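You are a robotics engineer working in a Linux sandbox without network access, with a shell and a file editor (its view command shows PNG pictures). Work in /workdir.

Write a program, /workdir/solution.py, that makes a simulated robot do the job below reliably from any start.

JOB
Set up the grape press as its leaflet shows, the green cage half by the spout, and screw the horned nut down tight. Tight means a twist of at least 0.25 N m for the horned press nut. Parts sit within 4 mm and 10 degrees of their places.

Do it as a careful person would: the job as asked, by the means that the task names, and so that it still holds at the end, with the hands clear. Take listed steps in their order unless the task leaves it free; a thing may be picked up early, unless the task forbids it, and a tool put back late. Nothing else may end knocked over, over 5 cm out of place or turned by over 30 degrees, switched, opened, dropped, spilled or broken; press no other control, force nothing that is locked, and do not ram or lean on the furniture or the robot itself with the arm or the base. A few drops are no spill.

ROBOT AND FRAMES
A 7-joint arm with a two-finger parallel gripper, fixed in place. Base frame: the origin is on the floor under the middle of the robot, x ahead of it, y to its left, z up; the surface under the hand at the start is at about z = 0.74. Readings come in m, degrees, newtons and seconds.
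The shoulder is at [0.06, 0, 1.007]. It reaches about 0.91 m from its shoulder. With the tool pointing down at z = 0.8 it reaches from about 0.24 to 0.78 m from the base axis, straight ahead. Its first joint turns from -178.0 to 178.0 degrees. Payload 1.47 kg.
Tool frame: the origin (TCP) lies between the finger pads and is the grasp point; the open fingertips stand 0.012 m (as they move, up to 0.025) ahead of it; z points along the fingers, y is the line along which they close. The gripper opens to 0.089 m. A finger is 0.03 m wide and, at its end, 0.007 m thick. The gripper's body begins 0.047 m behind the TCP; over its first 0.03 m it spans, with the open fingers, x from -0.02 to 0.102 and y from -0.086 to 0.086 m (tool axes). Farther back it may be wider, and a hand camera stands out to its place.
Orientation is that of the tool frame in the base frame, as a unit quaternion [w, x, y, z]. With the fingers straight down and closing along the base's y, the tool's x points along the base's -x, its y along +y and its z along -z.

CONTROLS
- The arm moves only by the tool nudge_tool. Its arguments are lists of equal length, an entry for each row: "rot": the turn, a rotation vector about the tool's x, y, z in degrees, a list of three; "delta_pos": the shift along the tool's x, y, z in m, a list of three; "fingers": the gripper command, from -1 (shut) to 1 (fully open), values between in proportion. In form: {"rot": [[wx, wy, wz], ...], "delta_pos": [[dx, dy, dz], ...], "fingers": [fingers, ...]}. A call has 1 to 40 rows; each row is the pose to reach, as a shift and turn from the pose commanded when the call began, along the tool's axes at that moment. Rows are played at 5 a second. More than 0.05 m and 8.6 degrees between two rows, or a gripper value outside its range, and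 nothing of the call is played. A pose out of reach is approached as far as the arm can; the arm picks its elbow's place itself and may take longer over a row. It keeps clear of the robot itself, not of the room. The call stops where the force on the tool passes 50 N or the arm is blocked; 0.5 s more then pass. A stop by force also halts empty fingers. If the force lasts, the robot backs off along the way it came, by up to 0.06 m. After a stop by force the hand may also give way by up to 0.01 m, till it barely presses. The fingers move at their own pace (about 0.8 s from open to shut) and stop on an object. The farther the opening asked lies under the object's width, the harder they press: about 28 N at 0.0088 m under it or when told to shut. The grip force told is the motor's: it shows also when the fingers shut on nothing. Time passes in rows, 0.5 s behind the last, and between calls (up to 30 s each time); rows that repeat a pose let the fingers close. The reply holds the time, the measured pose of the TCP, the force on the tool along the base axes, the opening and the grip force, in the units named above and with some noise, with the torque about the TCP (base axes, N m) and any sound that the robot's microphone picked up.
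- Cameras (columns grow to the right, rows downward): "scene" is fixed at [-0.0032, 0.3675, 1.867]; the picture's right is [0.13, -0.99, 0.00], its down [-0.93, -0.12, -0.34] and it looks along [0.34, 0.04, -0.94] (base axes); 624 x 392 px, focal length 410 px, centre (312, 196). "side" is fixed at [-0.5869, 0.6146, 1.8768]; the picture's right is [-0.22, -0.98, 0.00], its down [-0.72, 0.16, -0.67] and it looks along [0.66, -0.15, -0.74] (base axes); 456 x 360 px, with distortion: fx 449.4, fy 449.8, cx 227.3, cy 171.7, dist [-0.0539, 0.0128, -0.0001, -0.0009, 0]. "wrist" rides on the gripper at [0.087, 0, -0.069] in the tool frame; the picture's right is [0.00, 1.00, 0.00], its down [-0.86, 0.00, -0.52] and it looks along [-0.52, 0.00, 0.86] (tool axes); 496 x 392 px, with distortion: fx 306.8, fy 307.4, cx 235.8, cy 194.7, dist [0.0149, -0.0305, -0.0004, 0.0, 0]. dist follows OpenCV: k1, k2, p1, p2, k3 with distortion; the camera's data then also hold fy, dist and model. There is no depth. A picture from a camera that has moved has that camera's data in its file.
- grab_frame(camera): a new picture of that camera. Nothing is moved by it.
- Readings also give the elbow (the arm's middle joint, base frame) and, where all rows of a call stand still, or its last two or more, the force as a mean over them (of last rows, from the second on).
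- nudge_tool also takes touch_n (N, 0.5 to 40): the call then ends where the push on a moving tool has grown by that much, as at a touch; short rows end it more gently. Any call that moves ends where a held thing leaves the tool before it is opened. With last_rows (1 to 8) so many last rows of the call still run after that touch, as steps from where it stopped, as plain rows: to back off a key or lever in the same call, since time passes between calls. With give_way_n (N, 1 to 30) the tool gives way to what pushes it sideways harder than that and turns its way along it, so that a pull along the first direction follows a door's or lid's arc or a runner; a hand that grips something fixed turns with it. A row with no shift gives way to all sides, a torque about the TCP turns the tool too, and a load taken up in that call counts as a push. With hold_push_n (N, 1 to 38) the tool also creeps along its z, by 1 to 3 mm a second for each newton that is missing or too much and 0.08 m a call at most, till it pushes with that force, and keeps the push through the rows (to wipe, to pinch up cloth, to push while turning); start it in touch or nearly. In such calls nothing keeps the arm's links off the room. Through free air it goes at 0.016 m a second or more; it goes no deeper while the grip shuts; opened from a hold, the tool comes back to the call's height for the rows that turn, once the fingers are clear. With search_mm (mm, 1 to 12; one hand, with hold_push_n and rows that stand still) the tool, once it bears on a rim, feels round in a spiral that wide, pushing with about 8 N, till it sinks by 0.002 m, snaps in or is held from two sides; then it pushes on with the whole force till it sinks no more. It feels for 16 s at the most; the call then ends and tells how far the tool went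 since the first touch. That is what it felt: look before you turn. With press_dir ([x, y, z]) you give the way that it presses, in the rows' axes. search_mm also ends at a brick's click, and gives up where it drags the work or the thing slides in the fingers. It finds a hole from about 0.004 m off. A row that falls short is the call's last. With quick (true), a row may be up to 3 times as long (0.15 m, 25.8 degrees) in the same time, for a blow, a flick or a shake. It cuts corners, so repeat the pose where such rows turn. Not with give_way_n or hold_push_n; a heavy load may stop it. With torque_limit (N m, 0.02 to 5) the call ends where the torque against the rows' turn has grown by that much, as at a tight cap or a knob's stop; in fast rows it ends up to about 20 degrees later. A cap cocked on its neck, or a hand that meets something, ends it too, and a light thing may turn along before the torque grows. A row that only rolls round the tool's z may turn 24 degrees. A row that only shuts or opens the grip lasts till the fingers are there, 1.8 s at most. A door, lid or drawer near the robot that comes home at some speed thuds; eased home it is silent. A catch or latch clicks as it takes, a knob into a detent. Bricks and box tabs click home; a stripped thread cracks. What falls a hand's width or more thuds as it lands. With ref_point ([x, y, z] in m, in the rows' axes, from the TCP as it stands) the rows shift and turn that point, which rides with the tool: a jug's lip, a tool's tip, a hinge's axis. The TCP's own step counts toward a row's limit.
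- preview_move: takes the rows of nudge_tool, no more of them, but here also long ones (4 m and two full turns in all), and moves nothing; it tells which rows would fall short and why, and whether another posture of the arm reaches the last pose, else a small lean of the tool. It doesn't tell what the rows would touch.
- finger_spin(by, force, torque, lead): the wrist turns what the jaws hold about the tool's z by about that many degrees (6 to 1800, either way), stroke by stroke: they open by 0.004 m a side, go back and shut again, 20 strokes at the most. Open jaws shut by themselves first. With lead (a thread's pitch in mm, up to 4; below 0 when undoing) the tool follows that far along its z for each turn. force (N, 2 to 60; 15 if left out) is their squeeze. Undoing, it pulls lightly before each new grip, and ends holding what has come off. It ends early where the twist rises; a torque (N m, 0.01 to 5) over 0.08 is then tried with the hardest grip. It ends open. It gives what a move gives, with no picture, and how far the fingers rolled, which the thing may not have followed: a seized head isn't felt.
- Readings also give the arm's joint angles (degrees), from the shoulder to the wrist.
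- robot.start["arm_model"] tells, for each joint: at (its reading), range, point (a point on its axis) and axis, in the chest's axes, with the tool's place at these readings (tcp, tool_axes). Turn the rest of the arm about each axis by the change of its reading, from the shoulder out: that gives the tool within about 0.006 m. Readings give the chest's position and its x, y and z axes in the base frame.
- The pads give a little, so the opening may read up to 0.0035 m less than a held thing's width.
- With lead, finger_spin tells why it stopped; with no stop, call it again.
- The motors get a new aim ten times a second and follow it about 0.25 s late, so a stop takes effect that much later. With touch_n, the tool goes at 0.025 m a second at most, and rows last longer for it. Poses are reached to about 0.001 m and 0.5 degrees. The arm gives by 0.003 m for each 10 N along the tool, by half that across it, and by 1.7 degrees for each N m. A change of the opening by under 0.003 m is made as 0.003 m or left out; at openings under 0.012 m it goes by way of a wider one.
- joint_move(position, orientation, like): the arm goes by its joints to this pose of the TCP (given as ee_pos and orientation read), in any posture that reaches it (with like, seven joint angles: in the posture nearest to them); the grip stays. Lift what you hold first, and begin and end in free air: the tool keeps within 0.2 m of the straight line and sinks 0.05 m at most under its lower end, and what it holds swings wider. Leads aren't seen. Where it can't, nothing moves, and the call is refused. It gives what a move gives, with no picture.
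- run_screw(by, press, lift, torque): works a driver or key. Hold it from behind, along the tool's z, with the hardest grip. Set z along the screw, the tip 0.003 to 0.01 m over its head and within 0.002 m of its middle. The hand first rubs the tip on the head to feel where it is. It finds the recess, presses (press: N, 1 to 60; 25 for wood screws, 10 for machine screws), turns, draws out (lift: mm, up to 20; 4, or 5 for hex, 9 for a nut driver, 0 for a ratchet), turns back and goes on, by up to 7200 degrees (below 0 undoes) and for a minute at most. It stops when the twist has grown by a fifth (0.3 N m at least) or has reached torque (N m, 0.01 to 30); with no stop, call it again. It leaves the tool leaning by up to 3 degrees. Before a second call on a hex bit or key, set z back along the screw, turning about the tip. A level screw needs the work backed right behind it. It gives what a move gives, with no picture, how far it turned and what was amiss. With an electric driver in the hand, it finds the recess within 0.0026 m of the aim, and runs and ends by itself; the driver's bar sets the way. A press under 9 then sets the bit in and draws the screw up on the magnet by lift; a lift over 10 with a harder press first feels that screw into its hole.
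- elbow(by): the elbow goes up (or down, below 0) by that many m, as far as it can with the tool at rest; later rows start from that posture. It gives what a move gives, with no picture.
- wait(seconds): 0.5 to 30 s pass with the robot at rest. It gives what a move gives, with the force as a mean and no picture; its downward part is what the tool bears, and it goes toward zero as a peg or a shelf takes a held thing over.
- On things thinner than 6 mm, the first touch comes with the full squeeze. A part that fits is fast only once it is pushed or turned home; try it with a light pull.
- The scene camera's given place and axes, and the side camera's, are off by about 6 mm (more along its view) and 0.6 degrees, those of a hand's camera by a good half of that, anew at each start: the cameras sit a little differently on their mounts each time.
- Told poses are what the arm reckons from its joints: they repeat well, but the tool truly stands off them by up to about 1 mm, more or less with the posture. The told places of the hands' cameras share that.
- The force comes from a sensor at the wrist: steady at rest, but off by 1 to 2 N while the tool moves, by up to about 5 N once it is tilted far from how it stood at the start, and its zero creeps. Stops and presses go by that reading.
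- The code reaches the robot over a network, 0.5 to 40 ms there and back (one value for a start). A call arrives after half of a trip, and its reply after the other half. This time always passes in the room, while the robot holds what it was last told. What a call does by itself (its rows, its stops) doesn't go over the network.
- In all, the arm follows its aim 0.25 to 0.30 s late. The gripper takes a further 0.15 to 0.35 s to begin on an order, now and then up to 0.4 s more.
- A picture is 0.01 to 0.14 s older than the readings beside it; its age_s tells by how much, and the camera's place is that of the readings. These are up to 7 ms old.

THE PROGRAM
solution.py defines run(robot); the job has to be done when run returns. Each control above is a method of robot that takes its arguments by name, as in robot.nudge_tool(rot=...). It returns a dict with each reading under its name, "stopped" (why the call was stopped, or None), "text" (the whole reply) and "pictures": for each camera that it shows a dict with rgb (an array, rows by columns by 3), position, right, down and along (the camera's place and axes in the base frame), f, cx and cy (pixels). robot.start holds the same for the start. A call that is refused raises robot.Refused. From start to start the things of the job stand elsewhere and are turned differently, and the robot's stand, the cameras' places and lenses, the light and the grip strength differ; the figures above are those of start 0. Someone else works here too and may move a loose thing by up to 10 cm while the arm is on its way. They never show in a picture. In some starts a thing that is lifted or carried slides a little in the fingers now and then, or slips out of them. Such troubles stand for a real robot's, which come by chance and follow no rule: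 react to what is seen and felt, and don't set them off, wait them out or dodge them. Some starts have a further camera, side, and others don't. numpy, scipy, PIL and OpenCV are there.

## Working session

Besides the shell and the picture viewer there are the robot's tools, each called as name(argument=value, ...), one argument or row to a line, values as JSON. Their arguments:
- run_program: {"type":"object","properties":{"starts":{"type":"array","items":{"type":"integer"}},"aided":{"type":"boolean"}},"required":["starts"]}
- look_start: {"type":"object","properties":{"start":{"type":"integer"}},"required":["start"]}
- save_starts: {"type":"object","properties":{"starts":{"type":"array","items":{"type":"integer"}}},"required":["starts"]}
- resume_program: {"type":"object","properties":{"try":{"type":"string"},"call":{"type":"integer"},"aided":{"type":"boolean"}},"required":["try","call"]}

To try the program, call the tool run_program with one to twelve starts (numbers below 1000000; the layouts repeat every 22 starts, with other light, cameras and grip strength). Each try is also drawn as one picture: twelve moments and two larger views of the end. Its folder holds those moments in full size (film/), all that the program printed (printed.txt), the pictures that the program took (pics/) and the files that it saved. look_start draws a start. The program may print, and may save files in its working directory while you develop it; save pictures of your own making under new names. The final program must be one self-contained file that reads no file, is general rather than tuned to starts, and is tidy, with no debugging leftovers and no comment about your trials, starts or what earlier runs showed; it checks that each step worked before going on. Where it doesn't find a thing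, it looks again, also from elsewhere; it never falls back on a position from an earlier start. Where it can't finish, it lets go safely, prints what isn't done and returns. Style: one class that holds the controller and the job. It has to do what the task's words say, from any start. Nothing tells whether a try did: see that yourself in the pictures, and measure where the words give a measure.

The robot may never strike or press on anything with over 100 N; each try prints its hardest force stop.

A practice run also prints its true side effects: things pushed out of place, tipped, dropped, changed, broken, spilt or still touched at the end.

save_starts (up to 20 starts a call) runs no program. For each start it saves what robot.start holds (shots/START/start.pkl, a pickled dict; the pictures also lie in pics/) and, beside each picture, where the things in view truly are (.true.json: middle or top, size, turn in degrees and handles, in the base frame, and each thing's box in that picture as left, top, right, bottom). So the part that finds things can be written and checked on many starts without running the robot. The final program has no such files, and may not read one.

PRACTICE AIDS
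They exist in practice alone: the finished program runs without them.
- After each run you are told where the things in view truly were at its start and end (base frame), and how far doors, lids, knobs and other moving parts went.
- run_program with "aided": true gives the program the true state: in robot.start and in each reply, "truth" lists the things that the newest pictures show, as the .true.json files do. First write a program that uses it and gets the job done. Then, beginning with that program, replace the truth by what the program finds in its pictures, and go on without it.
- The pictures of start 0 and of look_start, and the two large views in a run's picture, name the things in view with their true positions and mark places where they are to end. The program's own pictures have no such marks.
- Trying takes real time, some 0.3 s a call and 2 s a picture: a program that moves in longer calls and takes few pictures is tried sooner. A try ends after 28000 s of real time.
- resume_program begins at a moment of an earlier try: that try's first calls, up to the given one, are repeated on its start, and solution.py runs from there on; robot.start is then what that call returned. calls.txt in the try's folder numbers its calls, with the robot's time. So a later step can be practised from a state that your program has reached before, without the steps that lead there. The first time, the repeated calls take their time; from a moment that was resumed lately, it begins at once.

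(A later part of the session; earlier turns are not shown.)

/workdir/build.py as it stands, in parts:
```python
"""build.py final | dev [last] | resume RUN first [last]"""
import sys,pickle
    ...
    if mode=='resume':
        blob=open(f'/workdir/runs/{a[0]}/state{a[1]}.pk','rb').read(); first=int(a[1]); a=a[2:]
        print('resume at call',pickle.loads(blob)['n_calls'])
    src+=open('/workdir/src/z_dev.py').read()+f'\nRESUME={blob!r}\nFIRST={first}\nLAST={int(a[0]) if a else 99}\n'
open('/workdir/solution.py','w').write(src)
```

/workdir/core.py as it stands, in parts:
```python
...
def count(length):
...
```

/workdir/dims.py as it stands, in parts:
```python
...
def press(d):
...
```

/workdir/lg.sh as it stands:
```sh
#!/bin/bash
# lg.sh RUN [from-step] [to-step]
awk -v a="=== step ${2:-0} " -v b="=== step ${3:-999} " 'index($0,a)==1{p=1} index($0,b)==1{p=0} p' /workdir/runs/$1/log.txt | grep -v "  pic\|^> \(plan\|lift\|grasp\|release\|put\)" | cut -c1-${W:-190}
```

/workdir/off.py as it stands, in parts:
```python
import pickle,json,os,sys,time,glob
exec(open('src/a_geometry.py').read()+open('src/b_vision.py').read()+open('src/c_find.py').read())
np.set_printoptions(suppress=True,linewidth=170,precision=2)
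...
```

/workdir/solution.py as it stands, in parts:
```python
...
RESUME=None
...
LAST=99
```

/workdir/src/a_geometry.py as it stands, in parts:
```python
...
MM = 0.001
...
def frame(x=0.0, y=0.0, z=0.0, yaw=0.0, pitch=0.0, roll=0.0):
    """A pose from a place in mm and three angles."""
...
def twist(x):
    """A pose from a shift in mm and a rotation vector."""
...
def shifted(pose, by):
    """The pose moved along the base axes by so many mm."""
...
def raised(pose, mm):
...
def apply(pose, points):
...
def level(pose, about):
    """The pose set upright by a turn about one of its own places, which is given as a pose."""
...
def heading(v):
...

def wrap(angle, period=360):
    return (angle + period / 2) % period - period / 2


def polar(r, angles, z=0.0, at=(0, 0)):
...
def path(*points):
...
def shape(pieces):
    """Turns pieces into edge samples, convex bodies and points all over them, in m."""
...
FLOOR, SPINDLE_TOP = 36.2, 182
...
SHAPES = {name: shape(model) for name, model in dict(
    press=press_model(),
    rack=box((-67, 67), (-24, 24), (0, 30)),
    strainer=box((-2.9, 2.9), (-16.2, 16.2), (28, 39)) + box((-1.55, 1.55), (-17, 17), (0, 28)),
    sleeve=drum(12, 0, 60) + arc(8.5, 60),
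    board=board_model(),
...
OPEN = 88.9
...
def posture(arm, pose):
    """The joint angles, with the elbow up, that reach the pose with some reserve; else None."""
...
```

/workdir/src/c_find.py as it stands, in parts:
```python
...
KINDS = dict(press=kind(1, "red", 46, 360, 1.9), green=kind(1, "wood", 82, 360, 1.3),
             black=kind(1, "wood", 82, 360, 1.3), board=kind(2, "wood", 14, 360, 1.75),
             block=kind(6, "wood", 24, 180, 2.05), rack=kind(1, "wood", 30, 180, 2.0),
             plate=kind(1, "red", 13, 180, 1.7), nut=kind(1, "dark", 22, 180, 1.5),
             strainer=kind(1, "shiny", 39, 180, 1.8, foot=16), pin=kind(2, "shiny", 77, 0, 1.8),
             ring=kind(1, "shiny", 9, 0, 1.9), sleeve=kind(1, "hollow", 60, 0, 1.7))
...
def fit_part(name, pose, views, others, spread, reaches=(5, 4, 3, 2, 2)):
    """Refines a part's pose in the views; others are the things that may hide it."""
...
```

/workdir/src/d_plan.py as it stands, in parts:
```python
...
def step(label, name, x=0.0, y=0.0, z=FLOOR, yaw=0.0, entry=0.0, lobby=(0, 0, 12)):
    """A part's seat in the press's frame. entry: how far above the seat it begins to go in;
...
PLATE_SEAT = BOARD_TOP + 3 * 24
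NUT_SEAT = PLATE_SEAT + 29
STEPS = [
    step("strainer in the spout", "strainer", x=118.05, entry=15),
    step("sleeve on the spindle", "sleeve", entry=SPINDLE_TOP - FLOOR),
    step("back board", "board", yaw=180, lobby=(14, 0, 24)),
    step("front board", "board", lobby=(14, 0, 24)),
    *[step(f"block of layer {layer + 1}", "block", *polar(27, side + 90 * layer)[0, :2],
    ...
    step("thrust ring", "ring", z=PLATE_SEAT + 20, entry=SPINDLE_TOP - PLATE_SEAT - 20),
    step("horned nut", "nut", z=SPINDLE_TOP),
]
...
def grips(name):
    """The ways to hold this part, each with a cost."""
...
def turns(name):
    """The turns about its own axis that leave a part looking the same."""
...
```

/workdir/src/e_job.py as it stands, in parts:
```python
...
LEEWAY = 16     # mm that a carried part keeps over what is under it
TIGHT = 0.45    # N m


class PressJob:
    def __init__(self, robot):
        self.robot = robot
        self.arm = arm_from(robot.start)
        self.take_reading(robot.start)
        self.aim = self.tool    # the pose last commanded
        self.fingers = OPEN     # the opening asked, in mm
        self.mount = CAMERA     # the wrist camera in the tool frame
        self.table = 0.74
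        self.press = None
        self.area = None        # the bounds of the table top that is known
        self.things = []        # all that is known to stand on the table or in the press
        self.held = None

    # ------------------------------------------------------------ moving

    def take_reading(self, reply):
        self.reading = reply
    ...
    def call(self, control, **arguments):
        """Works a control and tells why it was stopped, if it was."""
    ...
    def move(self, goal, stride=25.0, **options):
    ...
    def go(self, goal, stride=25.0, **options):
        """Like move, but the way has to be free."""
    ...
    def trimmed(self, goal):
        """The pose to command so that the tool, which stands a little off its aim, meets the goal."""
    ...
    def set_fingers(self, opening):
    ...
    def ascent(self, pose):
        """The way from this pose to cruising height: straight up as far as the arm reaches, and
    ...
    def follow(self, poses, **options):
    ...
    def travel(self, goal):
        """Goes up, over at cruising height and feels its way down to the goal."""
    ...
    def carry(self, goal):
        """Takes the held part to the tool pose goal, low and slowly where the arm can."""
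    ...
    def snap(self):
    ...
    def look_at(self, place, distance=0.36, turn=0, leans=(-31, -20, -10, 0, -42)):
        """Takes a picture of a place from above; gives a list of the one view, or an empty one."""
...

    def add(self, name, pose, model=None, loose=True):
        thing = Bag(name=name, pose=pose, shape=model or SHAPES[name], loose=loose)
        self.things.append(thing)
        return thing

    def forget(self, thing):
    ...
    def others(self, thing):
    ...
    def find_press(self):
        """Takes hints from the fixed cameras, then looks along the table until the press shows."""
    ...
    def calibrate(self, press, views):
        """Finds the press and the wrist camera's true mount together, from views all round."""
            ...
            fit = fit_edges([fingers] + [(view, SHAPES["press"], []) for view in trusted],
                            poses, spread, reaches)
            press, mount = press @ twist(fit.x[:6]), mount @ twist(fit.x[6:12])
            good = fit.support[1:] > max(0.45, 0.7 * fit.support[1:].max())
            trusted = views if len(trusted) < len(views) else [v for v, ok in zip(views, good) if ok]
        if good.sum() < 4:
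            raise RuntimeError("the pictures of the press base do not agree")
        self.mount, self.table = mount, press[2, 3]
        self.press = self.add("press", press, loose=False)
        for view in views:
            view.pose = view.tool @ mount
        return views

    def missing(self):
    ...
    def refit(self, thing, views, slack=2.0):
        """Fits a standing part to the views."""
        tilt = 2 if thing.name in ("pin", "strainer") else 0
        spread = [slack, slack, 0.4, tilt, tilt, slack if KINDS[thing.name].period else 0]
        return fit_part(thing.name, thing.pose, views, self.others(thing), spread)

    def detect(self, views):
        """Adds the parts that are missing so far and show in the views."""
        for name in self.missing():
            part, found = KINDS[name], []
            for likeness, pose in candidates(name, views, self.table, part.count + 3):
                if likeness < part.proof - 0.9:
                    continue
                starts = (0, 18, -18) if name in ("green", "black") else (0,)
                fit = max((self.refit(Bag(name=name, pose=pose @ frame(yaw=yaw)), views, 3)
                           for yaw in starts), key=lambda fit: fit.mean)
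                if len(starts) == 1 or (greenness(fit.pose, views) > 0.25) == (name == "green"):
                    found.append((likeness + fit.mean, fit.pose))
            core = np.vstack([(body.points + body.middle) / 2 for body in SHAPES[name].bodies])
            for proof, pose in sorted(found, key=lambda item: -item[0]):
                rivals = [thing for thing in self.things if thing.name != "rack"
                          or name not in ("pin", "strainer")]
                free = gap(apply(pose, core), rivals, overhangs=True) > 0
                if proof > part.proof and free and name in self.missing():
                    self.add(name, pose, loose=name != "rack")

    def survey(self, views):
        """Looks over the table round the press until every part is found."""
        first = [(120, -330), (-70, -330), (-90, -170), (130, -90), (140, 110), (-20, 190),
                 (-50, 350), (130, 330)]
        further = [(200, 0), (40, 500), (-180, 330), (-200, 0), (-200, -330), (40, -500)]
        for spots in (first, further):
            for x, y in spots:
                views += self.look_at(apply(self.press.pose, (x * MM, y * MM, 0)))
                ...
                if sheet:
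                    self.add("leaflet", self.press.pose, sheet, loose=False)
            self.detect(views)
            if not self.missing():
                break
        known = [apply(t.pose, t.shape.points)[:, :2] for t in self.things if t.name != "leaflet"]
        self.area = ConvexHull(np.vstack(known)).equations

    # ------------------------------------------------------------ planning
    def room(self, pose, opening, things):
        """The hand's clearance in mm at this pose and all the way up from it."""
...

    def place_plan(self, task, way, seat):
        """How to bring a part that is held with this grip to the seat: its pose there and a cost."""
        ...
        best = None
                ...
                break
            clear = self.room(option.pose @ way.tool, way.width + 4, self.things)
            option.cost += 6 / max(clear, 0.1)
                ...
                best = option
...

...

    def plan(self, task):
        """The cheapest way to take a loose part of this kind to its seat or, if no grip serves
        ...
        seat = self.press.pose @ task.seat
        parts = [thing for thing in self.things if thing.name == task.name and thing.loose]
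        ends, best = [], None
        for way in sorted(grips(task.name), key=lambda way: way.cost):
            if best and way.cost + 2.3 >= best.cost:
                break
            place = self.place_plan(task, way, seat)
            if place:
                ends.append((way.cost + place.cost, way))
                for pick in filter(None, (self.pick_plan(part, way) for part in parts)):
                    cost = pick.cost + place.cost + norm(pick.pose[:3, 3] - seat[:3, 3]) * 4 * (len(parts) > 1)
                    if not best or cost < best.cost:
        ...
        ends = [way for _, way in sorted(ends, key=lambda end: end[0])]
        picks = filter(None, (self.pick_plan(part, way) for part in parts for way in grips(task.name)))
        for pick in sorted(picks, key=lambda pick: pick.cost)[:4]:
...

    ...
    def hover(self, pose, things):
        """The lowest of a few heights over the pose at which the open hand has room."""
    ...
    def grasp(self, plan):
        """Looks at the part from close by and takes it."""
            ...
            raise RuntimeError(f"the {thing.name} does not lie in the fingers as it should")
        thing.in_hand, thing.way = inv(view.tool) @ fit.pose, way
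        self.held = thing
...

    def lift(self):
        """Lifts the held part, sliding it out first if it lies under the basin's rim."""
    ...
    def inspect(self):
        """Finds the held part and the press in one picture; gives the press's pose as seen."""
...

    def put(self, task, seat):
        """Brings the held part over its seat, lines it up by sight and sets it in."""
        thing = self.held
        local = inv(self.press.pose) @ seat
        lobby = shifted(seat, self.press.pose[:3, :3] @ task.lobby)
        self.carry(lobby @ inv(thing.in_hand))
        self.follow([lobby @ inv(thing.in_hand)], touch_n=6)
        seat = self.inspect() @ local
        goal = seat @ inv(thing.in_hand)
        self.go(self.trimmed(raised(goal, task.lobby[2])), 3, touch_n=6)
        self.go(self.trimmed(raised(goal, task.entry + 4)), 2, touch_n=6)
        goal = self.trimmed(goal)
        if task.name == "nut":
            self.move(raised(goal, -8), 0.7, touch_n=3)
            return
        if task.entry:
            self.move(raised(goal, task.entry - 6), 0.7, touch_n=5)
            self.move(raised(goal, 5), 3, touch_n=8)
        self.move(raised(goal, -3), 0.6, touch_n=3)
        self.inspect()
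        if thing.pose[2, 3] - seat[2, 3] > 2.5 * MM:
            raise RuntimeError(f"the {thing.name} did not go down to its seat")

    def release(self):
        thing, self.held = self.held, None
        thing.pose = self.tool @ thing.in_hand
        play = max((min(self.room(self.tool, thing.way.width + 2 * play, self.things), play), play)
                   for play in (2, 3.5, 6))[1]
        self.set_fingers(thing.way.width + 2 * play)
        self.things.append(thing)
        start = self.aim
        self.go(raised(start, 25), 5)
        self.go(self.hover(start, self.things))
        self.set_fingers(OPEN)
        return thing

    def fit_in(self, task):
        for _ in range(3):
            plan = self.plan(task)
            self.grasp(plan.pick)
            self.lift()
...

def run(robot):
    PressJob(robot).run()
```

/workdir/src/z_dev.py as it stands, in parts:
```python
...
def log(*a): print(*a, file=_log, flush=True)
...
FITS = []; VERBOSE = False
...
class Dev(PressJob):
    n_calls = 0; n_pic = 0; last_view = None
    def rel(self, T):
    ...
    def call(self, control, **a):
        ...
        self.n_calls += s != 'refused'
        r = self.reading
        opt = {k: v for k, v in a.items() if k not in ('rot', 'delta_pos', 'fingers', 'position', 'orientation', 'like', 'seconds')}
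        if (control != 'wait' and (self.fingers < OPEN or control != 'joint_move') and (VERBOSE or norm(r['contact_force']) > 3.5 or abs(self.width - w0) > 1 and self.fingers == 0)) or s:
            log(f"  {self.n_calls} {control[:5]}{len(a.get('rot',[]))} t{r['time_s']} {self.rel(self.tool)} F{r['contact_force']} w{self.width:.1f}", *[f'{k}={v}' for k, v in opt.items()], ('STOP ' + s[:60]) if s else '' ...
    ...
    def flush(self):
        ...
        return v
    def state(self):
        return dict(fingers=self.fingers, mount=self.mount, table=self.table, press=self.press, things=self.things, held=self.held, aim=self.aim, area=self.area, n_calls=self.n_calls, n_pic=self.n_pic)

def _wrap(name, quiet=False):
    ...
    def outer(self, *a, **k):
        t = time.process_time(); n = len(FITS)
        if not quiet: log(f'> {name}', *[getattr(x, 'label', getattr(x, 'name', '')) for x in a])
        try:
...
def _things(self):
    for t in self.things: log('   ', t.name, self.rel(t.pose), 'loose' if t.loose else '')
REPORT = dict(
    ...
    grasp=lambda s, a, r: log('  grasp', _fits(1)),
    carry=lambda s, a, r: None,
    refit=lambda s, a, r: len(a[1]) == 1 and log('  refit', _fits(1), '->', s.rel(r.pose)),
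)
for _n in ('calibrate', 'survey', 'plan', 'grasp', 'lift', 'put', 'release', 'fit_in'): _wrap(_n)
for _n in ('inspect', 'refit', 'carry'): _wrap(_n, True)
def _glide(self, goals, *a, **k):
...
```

View /workdir/start0/pics/000_scene.png

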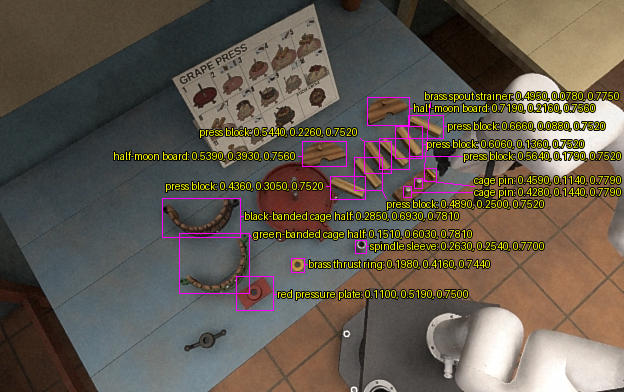

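```bash
cd /workdir; cp -r src src_bak1; python3 - <<'EOF'
import re
def sub(f,a,b,n=1):
    s=open(f).read(); assert s.count(a)>=1,(f,a); open(f,'w').write(s.replace(a,b) if n==0 else s.replace(a,b,n))
d='src/d_plan.py'; e='src/e_job.py'
sub(d,'NUT_SEAT = PLATE_SEAT + 29\n','NUT_SEAT = PLATE_SEAT + 29\nTHREAD_TOP = 163\n')
sub(d,'step("horned nut", "nut", z=SPINDLE_TOP),','step("horned nut", "nut", z=THREAD_TOP, entry=SPINDLE_TOP - THREAD_TOP),')
open(d,'a').write('''

def sits(name, pose, seat):
    """Whether a part at this pose is well within the tolerance of its seat."""
    middle = SHAPES[name].middle
    off = (apply(inv(seat) @ pose, middle) - middle) / MM
    period = KINDS[name].period
    turned = wrap(heading((inv(seat) @ pose)[:, 0]), period) if period else 0
    if name == "nut":
        off[2], turned = max(off[2], 0), 0
    return norm(off) < 3.3 and abs(turned) < 7.5 and tilt(inv(seat) @ pose) < 6
''')
sub('src/a_geometry.py','def wrap(','''def tilt(pose):
    return np.degrees(np.arccos(np.clip(pose[2, 2], -1, 1)))


def wrap(''')
sub(e,'''        self.held = None

    # ---''','''        self.held = None
        self.grips = {task.name: grips(task.name) for task in STEPS}
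        self.tight = False

    # ---''')
sub(e,'''            self.aim = self.tool
            raise RuntimeError(f"the {self.held.name} slipped out of the fingers")''','''            name, self.held, self.aim = self.held.name, None, self.tool
            raise RuntimeError(f"the {name} slipped out of the fingers")''')
sub(e,'''    def add(self, name, pose, model=None, loose=True):
        thing = Bag(name=name, pose=pose, shape=model or SHAPES[name], loose=loose)''','''    def add(self, name, pose, model=None):
        """Notes a thing; its task is the step that it fulfils, once it does."""
        thing = Bag(name=name, pose=pose, shape=model or SHAPES[name], task=None)''')
sub(e,'self.add("press", press, loose=False)','self.add("press", press)')
sub(e,'self.add(name, pose, loose=name != "rack")','self.add(name, pose)')
sub(e,'sheet, loose=False)','sheet)')
sub(e,'''        tilt = 2 if thing.name in ("pin", "strainer") else 0
        spread = [slack, slack, 0.4, tilt, tilt, slack''','''        lean = 2 if thing.name in ("pin", "strainer") else 0
        spread = [slack, slack, 0.4, lean, lean, slack''')
sub(e,'''            self.detect(views)
            if not self.missing():
                break
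        known = [apply(t.pose, t.shape.points)[:, :2] for t in self.things if t.name != "leaflet"]
        self.area = ConvexHull(np.vstack(known)).equations
''','''            self.take_stock(views)
            if not self.missing():
                break
        if self.area is None:
            known = [apply(t.pose, t.shape.points)[:, :2] for t in self.things if t.name != "leaflet"]
            self.area = ConvexHull(np.vstack(known)).equations

    def take_stock(self, views):
        """Checks the known parts against new views and looks for those that have gone."""
        for thing in [thing for thing in self.things if thing.name in self.grips and not thing.task]:
            fit = self.refit(thing, views)
            if fit.count.sum() > 30:
                thing.pose = fit.pose
                if fit.mean < 0.38:
                    self.forget(thing)
        self.detect(views)

    def look_round(self, place):
        """Views of one place from several sides."""
        sides = ((0, (-31, -20, -10)), (80, (-5, -17)), (-80, (-5, -17)), (0, (-55, -45)))
        return [view for turn, leans in sides for view in self.look_at(place, 0.33, turn, leans)]
''')
s=open(e).read()
s=s.replace('''    def place_plan(self, task, way, seat):''','''    def place_plan(self, task, way, seat, things):''')
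s=s.replace('clear = self.room(option.pose @ way.tool, way.width + 4, self.things)','clear = self.room(option.pose @ way.tool, way.width + 4, things)')
s=s.replace('''        parts = [thing for thing in self.things if thing.name == task.name and thing.loose]
        ends, best = [], None
        for way in sorted(grips(task.name), key=lambda way: way.cost):''','''        parts = [thing for thing in self.things if thing.name == task.name and not thing.task]
        strays = [part for part in parts if self.is_stray(part)]
        if not parts:
            raise RuntimeError(f"the {task.label} was not found")
        if strays:
            parts = [max(strays, key=lambda part: apply(part.pose, part.shape.middle)[2])]
        things = self.others(parts[0]) if strays else self.things
        ends, best = [], None
        for way in sorted(self.grips[task.name], key=lambda way: way.cost):''')
s=s.replace('place = self.place_plan(task, way, seat)','place = self.place_plan(task, way, seat, things)')
s=s.replace('for part in parts for way in grips(task.name)))','for part in parts\n                              for way in self.grips[task.name]))')
s=s.replace('''    def plan(self, task):''','''    def is_stray(self, thing):
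        """Whether a loose part lies in the press or on another part."""
        middle = apply(thing.pose, thing.shape.middle)
        foot = apply(thing.pose, thing.shape.points)[:, 2].min() - self.table
        return (norm((middle - self.press.pose[:3, 3])[:2]) < 0.14 and foot > 0.01
                or abs(foot / MM - KINDS[thing.name].foot) > 5 or tilt(thing.pose) > 10)

    def plan(self, task):''')
i=s.index('    def put(self, task, seat):')
s=s[:i]+'''    def put(self, task, seat):
        """Brings the held part over its seat, lines it up by sight and sets it in. Where it
        catches on the way, it is lifted and tried again a little to the side."""
        thing = self.held
        local = inv(self.press.pose) @ seat
        lobby = shifted(seat, self.press.pose[:3, :3] @ task.lobby)
        self.carry(lobby @ inv(thing.in_hand))
        self.follow([lobby @ inv(thing.in_hand)], touch_n=6)
        for aside in [(0, 0, 0), (0, 0, 0), *polar(1.2, (0, 180, 90, 270))]:
            seat = self.inspect() @ local
            goal = shifted(seat, aside) @ inv(thing.in_hand)
            if not (self.move(self.trimmed(raised(goal, task.lobby[2])), 3, touch_n=6)
                    or self.move(self.trimmed(raised(goal, task.entry + 4)), 2, touch_n=6)):
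                goal = self.trimmed(goal)
                if task.entry and not self.move(raised(goal, task.entry - 6), 0.7, touch_n=5):
                    self.move(raised(goal, 5), 3, touch_n=8)
                self.move(raised(goal, -3), 0.6, touch_n=3)
                self.inspect()
                if thing.pose[2, 3] - seat[2, 3] < 2.5 * MM:
                    return
            self.go(raised(self.aim, max(5, task.lobby[2] + (goal - self.aim)[2, 3] / MM)), 4)
        raise RuntimeError(f"the {thing.name} did not go down to its seat")

    def release(self):
        """Opens the fingers as far as there is room and draws them off the part."""
        thing, self.held = self.held, None
        thing.pose = self.tool @ thing.in_hand
        play = max((min(self.room(self.tool, thing.way.width + 2 * play, self.things), play), play)
                   for play in (2, 3.5, 6))[1]
        self.set_fingers(thing.way.width + 2 * play)
        self.things.append(thing)
        start = self.aim
        self.go(raised(start, 25), 5)
        self.go(self.hover(start, self.things))
        self.set_fingers(OPEN)
        return thing

    def fit_in(self, task):
        """Takes a part to its seat, or to a spot on the way, and sees that it stays there."""
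        plan = self.plan(task)
        plan.pick.way.cost += 0.7    # if this try fails, another grip is preferred
        self.grasp(plan.pick)
        self.lift()
        self.put(plan.task, plan.seat)
        thing = self.release()
        thing.pose = level(thing.pose, thing.way.pads)
        thing.pose[2, 3] = plan.seat[2, 3]
        fit = self.refit(thing, [self.snap()])
        thing.pose = fit.pose
        if plan.task is task:
            if not sits(thing.name, thing.pose, self.press.pose @ task.seat):
                raise RuntimeError(f"the {task.label} does not sit well")
            thing.task = task
        plan.pick.way.cost -= 0.7

    # ------------------------------------------------------------ the nut

    def turn(self, axis, by, rate, **options):
        """Turns the tool clockwise about an upright axis, rate degrees a row, and tells why it
        was stopped, if it was."""
        n = int(abs(by) / rate) + 1
        for first in range(0, n, 40):
            turns_by = (frame(yaw=-by / n * (k + 1)) for k in range(min(40, n - first)))
            stopped = self.play([axis @ turn @ inv(axis) @ self.aim for turn in turns_by], **options)
            if stopped:
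                return stopped
        return None

    def take_nut(self, nut, pose):
        """Looks at the nut, finds it on the spindle and takes it by its hub; pose is the grip
        as expected. Gives the spindle's pose as seen."""
        view, way = self.snap(), self.grips["nut"][0]
        axis = fit_part("press", self.press.pose, [view], self.others(self.press),
                        [0.7, 0.7, 0.4, 0, 0, 0], (3, 2, 2)).pose
        expected = level(pose @ inv(way.tool), np.eye(4))
        expected[:2, 3] = axis[:2, 3]
        fits = [fit_part("nut", expected @ frame(yaw=yaw), [view], self.others(nut), [0.5, 0.5, 1, 0, 0, 3])
                for yaw in (0, -12, 12, 24, 36, 48)]
        fit = max(fits, key=lambda fit: fit.mean)
        if fit.mean < 0.35:
            raise RuntimeError("the nut does not show on the spindle")
        nut.pose = fit.pose
        pose = nut.pose @ way.tool
        self.go(raised(pose, 35))
        self.go(self.trimmed(pose), 4, touch_n=5)
        self.set_fingers(0)
        if abs(self.width - way.width) > 4:
            raise RuntimeError("the fingers missed the nut's hub")
        return axis

    def screw_down(self):
        """Turns the nut down half a turn at a time, until on its seat it has twice withstood
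        the tightening twist."""
        nut = next(thing for thing in self.things if thing.name == "nut")
        way, firm = self.grips["nut"][0], 0
        pose = min((nut.pose @ frame(yaw=yaw) @ way.tool for yaw in turns("nut")),
                   key=lambda pose: abs(self.wrist_angle(pose) + 60))
        self.travel(raised(pose, 45))
        self.set_fingers(way.width + 14)
        for _ in range(24):
            axis = self.take_nut(nut, pose)
            in_hand = inv(self.tool) @ nut.pose
            slack = (nut.pose[2, 3] - self.table) / MM - NUT_SEAT
            stopped = self.turn(axis, 160 - self.reading["joint angles"][6],
                                0.7 if firm else 2.5 if slack < 2 else 7, hold_push_n=4, torque_limit=TIGHT)
            nut.pose = level(self.tool @ in_hand, np.eye(4))
            self.set_fingers(way.width + 14)
            self.aim = self.tool
            self.go(raised(self.aim, 45), 12)
            firm = firm + 1 if stopped and "torque" in stopped and slack < 2.5 else 0
            if firm == 2:
                self.tight = True
                return
            back = 180 * (self.reading["joint angles"][6] > 60)
            self.turn(axis, -back, 8)
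            pose = nut.pose @ frame(yaw=back) @ way.tool
        raise RuntimeError("the nut did not get tight")

    def wrist_angle(self, pose):
        angles = posture(self.arm, pose)
        return np.inf if angles is None else angles[6]

    # ------------------------------------------------------------ the job

    def let_go(self):
        """Empties the hand and lifts it clear. A held part is put back where it was taken or,
        failing that, set down on what is under it."""
        try:
            self.call("wait", seconds=1)
            if self.held:
                thing = self.held
                self.follow(self.ascent(self.aim)[:1], stride=6)
                self.put(step(thing.name, thing.name, entry=KINDS[thing.name].foot and 16), thing.origin)
        except RuntimeError:
            if self.held:
                self.move(raised(self.aim, -(self.aim[2, 3] - self.table) / MM), 3, touch_n=4)
        if self.held:
            self.release()
        if self.fingers < OPEN:
            self.set_fingers(max(self.fingers, self.width + 8))
        self.move(raised(self.aim, 30), 5)
        self.follow(self.ascent(self.aim))
        self.set_fingers(OPEN)

    def recover(self):
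        """After a mishap, frees the hand and looks at what lies where it happened."""
        place = np.r_[self.tool[:2, 3], self.table + 0.04]
        self.let_go()
        views = self.look_round(place)
        self.take_stock(views)
        if self.missing():
            self.survey(views)

    def to_do(self):
        return [task for task in STEPS if not any(thing.task is task for thing in self.things)]

    def work(self):
        """Does the steps in their order, and takes each up again after a mishap."""
        mishaps, upset = 0, False
        for _ in range(60):
            try:
                if upset:
                    self.recover()
                upset = False
                if self.to_do():
                    self.fit_in(self.to_do()[0])
                else:
                    return self.screw_down()
            except RuntimeError as error:
                mishaps, upset = mishaps + 1, True
                if mishaps > MISHAPS:
                    raise
                print(f"Looking again: {error}.")

    def run(self):
        try:
            self.survey(self.calibrate(*self.find_press()))
            self.work()
        except RuntimeError as error:
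            print(f"Stopping: {error}.")
        try:
            self.let_go()
        except RuntimeError as error:
            print(f"The hand may not be clear: {error}.")
        undone = [task.label for task in self.to_do()] + ["tightening the nut"] * (not self.tight)
        print("Not done: " + ", ".join(undone) + "." if undone else "The press is set up and tight.")


def run(robot):
    PressJob(robot).run()
'''
s=s.replace('TIGHT = 0.45    # N m\n','TIGHT = 0.45    # N m\nMISHAPS = 3    # so many are made good before the job is given up\n')
s=s.replace('thing.in_hand, thing.way = inv(view.tool) @ fit.pose, way','thing.in_hand, thing.way, thing.origin = inv(view.tool) @ fit.pose, way, fit.pose')
open(e,'w').write(s)

z='src/z_dev.py'; s=open(z).read()
s=s.replace("area=self.area, n_calls","area=self.area, tight=self.tight, n_calls")
s=s.replace("'loose' if t.loose else ''","t.task.label if t.task else ''")
s=s.replace("'release', 'fit_in'): _wrap(_n)","'release', 'fit_in', 'recover', 'screw_down', 'let_go'): _wrap(_n)")
s=s.replace("    carry=lambda","    recover=lambda s, a, r: log('# recovered, missing', s.missing()),\n    take_nut=lambda s, a, r: log('  nut', s.rel(next(t for t in s.things if t.name == 'nut').pose), np.array([f.mean for _,_,f in FITS[-7:]])),\n    turn=lambda s, a, r: a[1] > 0 and log('  turn', round(a[1]), a[2], s.rel(s.tool), s.reading['contact_force'], s.reading['moment'], s.reading['joint angles'][6], r and r[:30]),\n    carry=lambda")
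s=s.replace("('inspect', 'refit', 'carry')","('inspect', 'refit', 'carry', 'take_nut', 'turn')")
s=s.replace("if not quiet: log(","if name in ('fit_in', 'screw_down', 'recover'): self.mark(name, a)\n        if not quiet: log(")
s=s.replace("    def state(self):","""    def mark(self, name, a):
        k = len(STEPS) if name == 'screw_down' else next((k for k, t in enumerate(STEPS) if a and t is a[0]), 'r')
        if k != 'r' and k >= LAST: raise KeyboardInterrupt
        log(f'=== step {k} after call {self.n_calls}')
        for tag in ([k] if not os.path.exists(f'state{k}.pk') else []) + [f'c{self.n_calls}']:
            pickle.dump(dict(self.state(), upset=k == 'r'), open(f'state{tag}.pk', 'wb'))
    def state(self):""")
i=s.index('def run(robot):')
s=s[:i]+'''def restore(job, blob):
    vars(job).update(pickle.loads(blob))
    for t in job.things + [job.held] * bool(job.held):
        if t.name in SHAPES: t.shape = SHAPES[t.name]
        if hasattr(t, 'loose'):
            t.task = None if t.loose or t.name not in job.grips else min((k for k in STEPS if k.name == t.name), key=lambda k: norm((job.press.pose @ k.seat - t.pose)[:3, 3]) + norm(apply(job.press.pose @ k.seat, t.shape.middle) - apply(t.pose, t.shape.middle)))
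            del t.loose
        elif t.task: t.task = min((k for k in STEPS if k.name == t.name), key=lambda k: norm(k.seat - t.task.seat))

def run(robot):
    job = Dev(robot)
    try:
        if RESUME:
            restore(job, RESUME)
            if getattr(job, 'upset', False): job.recover()
            job.work(); job.let_go()
            print('to do', len(job.to_do()), 'tight', job.tight)
        else:
            job.run()
    except KeyboardInterrupt:
        pass
    except RuntimeError as e:
        print('failed:', e)
    finally:
        log('=== step end'); _things(job)
        job.flush()
'''
open(z,'w').write(s)
s=open('build.py').read().replace("first=int(a[1]); ","")
open('build.py','w').write(s)
EOF
python3 build.py resume 021_start1 16; python3 -c "import solution" ; rm -f log.txt
```

```text
resume at call 527
```

resume_program(
  try="021_start1",
  call=527,
)

```text
start 1: the program ran to its end; ended at 1434 s after 168 calls; force stops 0; side effects: none; picture: runs/025_start1/film.png
truly, at the start (base frame, m): black-banded cage half middle [0.27, 0.638, 0.781], turned -44.0 degrees; green-banded cage half middle [0.151, 0.603, 0.781], turned -45.0 degrees; half-moon board middle [0.552, 0.379, 0.756], turned -10.0 degrees; half-moon board middle [0.704, 0.241, 0.756], turned -37.0 degrees; press block middle [0.414, 0.315, 0.752], turned 40.0 degrees; press block middle [0.463, 0.271, 0.752], turned 36.0 degrees; press block middle [0.51, 0.207, 0.752], turned 37.0 degrees; press block middle [0.587, 0.201, 0.752], turned 55.0 degrees; press block middle [0.626, 0.161, 0.752], turned 38.0 degrees; press block middle [0.635, 0.048, 0.752], turned 47.0 degrees; spindle sleeve middle [0.335, 0.222, 0.77], turned -33.0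 degrees; red pressure plate middle [0.115, 0.5, 0.75], turned -65.0 degrees; brass thrust ring middle [0.227, 0.448, 0.744], turned -74.0 degrees; cage pin middle [0.428, 0.144, 0.779], turned -45.0 degrees; cage pin middle [0.459, 0.114, 0.779], turned -45.0 degrees; brass spout strainer middle [0.495, 0.078, 0.775], turned 45.0 degrees
truly, at the end (base frame, m): black-banded cage half middle [0.401, 0.472, 0.817], turned 135.0 degrees; green-banded cage half middle [0.349, 0.42, 0.817], turned -45.0 degrees; half-moon board middle [0.4, 0.47, 0.792], turned -45.0 degrees; half-moon board middle [0.351, 0.421, 0.792], turned 134.0 degrees; press block middle [0.395, 0.426, 0.85], turned 48.0 degrees; press block middle [0.396, 0.425, 0.802], turned 41.0 degrees; press block middle [0.356, 0.467, 0.802], turned 49.0 degrees; press block middle [0.393, 0.466, 0.826], turned 134.0 degrees; press block middle [0.356, 0.428, 0.826], turned -45.0 degrees; press block middle [0.357, 0.466, 0.85], turned 44.0 degrees; red pressure plate middle [0.375, 0.447, 0.872], turned -46.0 degrees; brass thrust ring middle [0.375, 0.446, 0.886], turned 150.0 degrees; cage pin middle [0.443, 0.378, 0.833], turned -180.0 degrees; cage pin middle [0.306, 0.514, 0.833], turned 45.0 degrees; brass spout strainer middle [0.29, 0.362, 0.796], turned 135.0 degrees; horned press nut middle [0.375, 0.445, 0.91], turned 153.0 degrees
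to do 0 tight True
```

```bash
cd /workdir; W=150 ./lg.sh 025_start1 16 | grep -v "nudge\|wait" | cut -c1-150 | (head -14; echo ...; tail -32 | head -14)
```

```text
=== step 16 after call 527
> fit_in horned nut
  plan [179.9 -393.1 -0.1|-100.8 0.0 0.0] pads [ 0.  0. 12.] [0. 0.] tcp 26.7 open 52 cost 2.0 seat [0.0 -0.0 163.0|180.0 0.0 0.0]
  refit nut 0.76 n160 [ 0.14  0.09 -0.04  0.    0.   -0.01] -> [180.0 -393.3 -0.1|-100.9 0.0 0.0]
  grasp nut 0.59 n130 [-0.6   0.01  0.07 -0.03  0.06  0.19]
  way 39 180,-392,13 156,-379,13 132,-330,13 104,-244,13 80,-163,13 52,-74,143 28,-21,194 0,0,195
  fits [0.6  0.57 0.18 0.17 0.1 ] press 0.86 n186 [-0.35 -0.25 -0.11  0.    0.    0.  ] inhand [-0.4  0.   0.5  0.  -0.2 -0.2] -> held [-0.2 -0.3 194.
  fits [0.6  0.59 0.12 0.14 0.13] press 0.91 n157 [-0.28 -0.12 -0.13  0.    0.    0.  ] inhand [-0.5 -0.   0.7  0.  -0.  -0.2] -> held [-0.1 0.2 162.6
  refit nut 0.73 n160 [ 0.52  0.36 -0.12  0.    0.    0.05] -> [-0.5 -0.1 162.9|-179.9 0.0 0.0]
=== step 17 after call 557
> screw_down
  nut [-0.2 0.2 162.7|-179.8 0.0 0.0] [0.87 0.69 0.55 0.54 0.56 0.5  0.54]
  turn 150 7 [-0.4 0.1 188.2|30.0 -0.2 179.9] [-1.9, -3.7, 4.4] [-0.07, -0.02, 0.04] 156.8 None
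  nut [-0.3 0.1 162.0|-150.3 0.0 0.0] [0.74 0.69 0.53 0.51 0.53 0.52 0.55]
...
```

```bash
cd /workdir; grep -A400 "> screw_down" runs/025_start1/log.txt | grep "^  turn\|^  nut\|STOP" | cut -c1-170 | tail -16
```

```text
  nut [0.1 0.1 155.9|-149.1 0.0 0.0] [0.76 0.67 0.5  0.47 0.47 0.49 0.48]
  turn 181 7 [0.3 0.2 182.1|30.1 -0.2 -180.0] [-3.7, -4.7, 4.0] [-0.04, -0.01, 0.04] 156.1 None
  nut [-0.0 0.1 155.1|-149.9 0.0 0.0] [0.78 0.7  0.5  0.48 0.52 0.5  0.5 ]
  turn 180 7 [0.2 0.3 180.9|30.4 -0.1 179.9] [-3.8, -6.8, 5.0] [-0.2, 0.01, 0.06] 155.7 None
  nut [0.1 0.1 154.2|-149.5 0.0 0.0] [0.78 0.69 0.54 0.52 0.5  0.52 0.57]
  turn 180 7 [-0.1 0.1 179.2|30.5 -0.7 179.9] [-6.9, -11.0, 3.3] [-0.3, 0.14, 0.02] 155.7 None
  nut [-0.0 0.0 153.0|-148.3 0.0 0.0] [0.77 0.67 0.52 0.46 0.46 0.45 0.51]
  turn 182 2.5 [-0.7 -0.2 177.5|30.5 -0.2 -180.0] [-1.7, -3.1, 3.7] [-0.17, -0.17, 0.04] 155.5 None
  nut [0.1 0.1 152.1|-149.2 0.0 0.0] [0.78 0.64 0.5  0.44 0.47 0.49 0.48]
  turn 180 2.5 [-0.4 0.1 177.5|30.6 -0.2 -180.0] [-2.0, -4.3, 2.8] [-0.23, -0.11, 0.03] 155.3 None
  nut [-0.1 0.2 151.2|-148.6 0.0 0.0] [0.75 0.64 0.54 0.47 0.46 0.48 0.52]
  677 nudge33 t1385.2 [0.4 -1.9 173.7|91.3 0.3 -179.9] F[0.7, 0.1, -0.3] w37.1 hold_push_n=4 torque_limit=0.45 STOP stopped in row 10: the torque grew by the amount asked
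  turn 181 2.5 [0.4 -1.9 173.7|91.3 0.3 -179.9] [0.7, 0.1, -0.3] [-0.03, -0.04, 0.11] 96.2 stopped in row 10: the torque 
  nut [0.1 0.4 149.9|-53.1 0.0 0.0] [0.85 0.41 0.39 0.4  0.39 0.6  0.4 ]
  688 nudge40 t1422.5 [-0.1 0.3 172.6|-110.5 -0.2 180.0] F[0.0, 0.9, -0.3] w37.4 hold_push_n=4 torque_limit=0.45 STOP stopped in row 6: the torque grew by the amount aske
  turn 274 0.7 [-0.1 0.3 172.6|-110.5 -0.2 180.0] [0.0, 0.9, -0.3] [-0.14, -0.03, 0.13] -58.1 stopped in row 6: the torque g
```

```bash
cd /workdir; tail -8 runs/025_start1/calls.txt | cut -c1-150; sed -n '664,681p' runs/025_start1/calls.txt | cut -c1-100 | head -0
cat > exp.py <<'EOF'
"""exp.py RUN step FILE : resume with an experiment function"""
import sys,pickle
src=''.join(open(f'/workdir/src/{n}.py').read() for n in ('a_geometry','b_vision','c_find','d_plan','e_job','z_dev'))
blob=open(f'/workdir/runs/{sys.argv[1]}/state{sys.argv[2]}.pk','rb').read()
print('resume at call',pickle.loads(blob)['n_calls'])
src+=f'\nRESUME={blob!r}\nLAST=99\n'+open(sys.argv[3]).read()+'''
def run(robot):
    job = Dev(robot)
    restore(job, RESUME)
    try: experiment(job)
    except RuntimeError as e: print('failed:', e)
    except KeyboardInterrupt: pass
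    finally: job.flush()
'''
open('/workdir/solution.py','w').write(src)
EOF
cat > x4.py <<'EOF'
def experiment(j):
    j.aim=j.tool; j.fingers=52
    nut=next(t for t in j.things if t.name=='nut'); way=j.grips['nut'][0]
    nut.pose=j.press.pose@frame(0,0,149.9,-72)
    for rep in range(2):
        pose=nut.pose@way.tool
        j.go(raised(pose,45))
        axis=j.take_nut(nut,pose)
        out=[]
        for k in range(16):
            j.turn(axis,3,1); j.call('wait',seconds=0.5)
            m=j.reading['moment'][2]; out.append('%.0f:%.2f'%(heading((inv(nut.pose)@j.tool)[:,0]),m))
            if abs(m)>(0.3,0.6)[rep]: break
        log('EXP',*out, j.width, j.reading['grip_force'])
        j.set_fingers(52); j.aim=j.tool; j.go(raised(j.aim,45),12)
    j.take_nut(nut,nut.pose@way.tool); j.set_fingers(52); j.go(raised(j.aim,60),12)
EOF
python3 exp.py 025_start1 17 x4.py
```

```text
688 1422.5 s nudge_tool
689 1424.5 s nudge_tool
690 1425.8 s nudge_tool
691 1427.4 s wait
692 1429.1 s nudge_tool
693 1430.8 s nudge_tool
694 1431.7 s nudge_tool
695 1433.6 s nudge_tool
resume at call 557
```

resume_program(
  try="025_start1",
  call=690,
)

```text
start 1: the program ran to its end; ended at 1525 s after 77 calls; force stops 0; side effects: none; picture: runs/026_start1/film.png
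truly, at the start (base frame, m): black-banded cage half middle [0.27, 0.638, 0.781], turned -44.0 degrees; green-banded cage half middle [0.151, 0.603, 0.781], turned -45.0 degrees; half-moon board middle [0.552, 0.379, 0.756], turned -10.0 degrees; half-moon board middle [0.704, 0.241, 0.756], turned -37.0 degrees; press block middle [0.414, 0.315, 0.752], turned 40.0 degrees; press block middle [0.463, 0.271, 0.752], turned 36.0 degrees; press block middle [0.51, 0.207, 0.752], turned 37.0 degrees; press block middle [0.587, 0.201, 0.752], turned 55.0 degrees; press block middle [0.626, 0.161, 0.752], turned 38.0 degrees; press block middle [0.635, 0.048, 0.752], turned 47.0 degrees; spindle sleeve middle [0.335, 0.222, 0.77], turned -33.0 degrees; red pressure plate middle [0.115, 0.5, 0.75], turned -65.0 degrees; brass thrust ring middle [0.227, 0.448, 0.744], turned -74.0 degrees; cage pin middle [0.428, 0.144, 0.779], turned -45.0 degrees; cage pin middle [0.459, 0.114, 0.779], turned -45.0 degrees; brass spout strainer middle [0.495, 0.078, 0.775], turned 45.0 degrees
truly, at the end (base frame, m): black-banded cage half middle [0.401, 0.472, 0.817], turned 135.0 degrees; green-banded cage half middle [0.349, 0.42, 0.817], turned -45.0 degrees; half-moon board middle [0.4, 0.47, 0.792], turned -45.0 degrees; half-moon board middle [0.351, 0.421, 0.792], turned 134.0 degrees; press block middle [0.395, 0.426, 0.85], turned 48.0 degrees; press block middle [0.396, 0.425, 0.802], turned 41.0 degrees; press block middle [0.356, 0.467, 0.802], turned 49.0 degrees; press block middle [0.393, 0.466, 0.826], turned 134.0 degrees; press block middle [0.356, 0.428, 0.826], turned -46.0 degrees; press block middle [0.357, 0.466, 0.85], turned 44.0 degrees; red pressure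 plate middle [0.375, 0.447, 0.872], turned -46.0 degrees; brass thrust ring middle [0.375, 0.446, 0.886], turned 150.0 degrees; cage pin middle [0.443, 0.378, 0.833], turned -180.0 degrees; cage pin middle [0.306, 0.514, 0.833], turned 45.0 degrees; brass spout strainer middle [0.29, 0.362, 0.796], turned 135.0 degrees; horned press nut middle [0.375, 0.445, 0.91], turned 152.0 degrees
```

```bash
cd /workdir; grep "EXP\|nut" runs/026_start1/log.txt | cut -c1-250
```

```text
  nut [0.4 0.2 150.4|-71.5 0.0 0.0] [0.83 0.53 0.36 0.35 0.35 0.33 0.37]
EXP -3:0.17 -6:0.10 -9:0.06 -12:0.13 -14:0.28 -18:0.26 -21:0.21 -24:0.24 -27:0.16 -30:-0.03 -33:0.21 -35:0.18 -38:0.46 37.4 20.6
  nut [0.3 0.1 150.7|-71.8 0.0 0.0] [0.84 0.55 0.36 0.36 0.35 0.35 0.36]
EXP -3:0.08 -6:0.10 -9:-0.02 -12:0.09 -15:0.35 -18:0.21 -21:0.18 -24:0.15 -27:0.07 -30:-0.03 -33:0.05 -36:0.27 -38:0.37 -40:0.91 38.5 21.2
  nut [0.3 0.0 150.6|-72.5 0.0 0.0] [0.78 0.7  0.57 0.54 0.58 0.53 0.52]
```

```bash
cd /workdir; python3 - <<'EOF'
e='src/e_job.py'; s=open(e).read()
i=s.index('    def screw_down(self):'); k=s.index('    def wrist_angle')
s=s[:i]+'''    def tighten(self, axis, zero):
        """Turns on in small steps, in which the fingers come to bear on the horns, and tells
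        whether the nut has withstood the twist asked. zero is the twist read in free air."""
        twists = [0.0]
        while self.reading["joint angles"][6] < 165 and len(twists) < 120:
            self.turn(axis, 0.7 if twists[-1] > 0.7 * TIGHT else 1.5, 1)
            self.call("wait", seconds=0.5)
            twists.append(self.reading["moment"][2] - zero)
            if min(twists[-2:]) > TIGHT:
                self.turn(axis, -2, 1)
                return True
        return False

    def screw_down(self):
        """Turns the nut down half a turn at a time, and tightens it once it meets its seat."""
        nut = next(thing for thing in self.things if thing.name == "nut")
        way, stiff = self.grips["nut"][0], False
        pose = min((nut.pose @ frame(yaw=yaw) @ way.tool for yaw in turns("nut")),
                   key=lambda pose: abs(self.wrist_angle(pose) + 60))
        self.travel(raised(pose, 45))
        self.set_fingers(way.width + 14)
        for _ in range(22):
            zero = self.reading["moment"][2]
            axis = self.take_nut(nut, pose)
            in_hand = inv(self.tool) @ nut.pose
            slack = (nut.pose[2, 3] - self.table) / MM - NUT_SEAT
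            if stiff and slack < 2.5:
                self.tight = self.tighten(axis, zero)
            else:
                stiff = self.turn(axis, 160 - self.reading["joint angles"][6], 2.5 if slack < 1.5 else 7,
                                  hold_push_n=4, torque_limit=0.35)
            nut.pose = level(self.tool @ in_hand, np.eye(4))
            self.set_fingers(way.width + 14)
            self.aim = self.tool
            self.go(raised(self.aim, 45), 12)
            if self.tight:
                return
            back = 180 * (self.reading["joint angles"][6] > 35)
            self.turn(axis, -back, 7.5)
            pose = nut.pose @ frame(yaw=back) @ way.tool
        raise RuntimeError("the nut did not get tight")

'''+s[k:]
s=s.replace('TIGHT = 0.45 ','TIGHT = 0.5  ').replace('MISHAPS = 3 ','MISHAPS = 3 ')
open(e,'w').write(s)
z='src/z_dev.py'; s=open(z).read()
s=s.replace("turn=lambda s, a, r: a[1] > 0 and","tighten=lambda s, a, r: log('  tighten', r, a[1], s.moments[-14:]),\n    turn=lambda s, a, r: a[1] > 2 and").replace("'take_nut', 'turn')","'take_nut', 'turn', 'tighten')")
s=s.replace("        r = self.reading\n","        r = self.reading\n        if control == 'wait': self.moments = self.moments[-20:] + [r['moment'][2]]\n",1).replace("n_calls = 0; n_pic = 0;","moments = []; n_calls = 0; n_pic = 0;")
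open(z,'w').write(s)
EOF
python3 build.py dev; python3 -c "import solution" ; rm -f log.txt; df -h /workdir | tail -1; du -sh runs
```

```text
/dev/vda        252G  2.4G   79G   3% /
898M	runs
```

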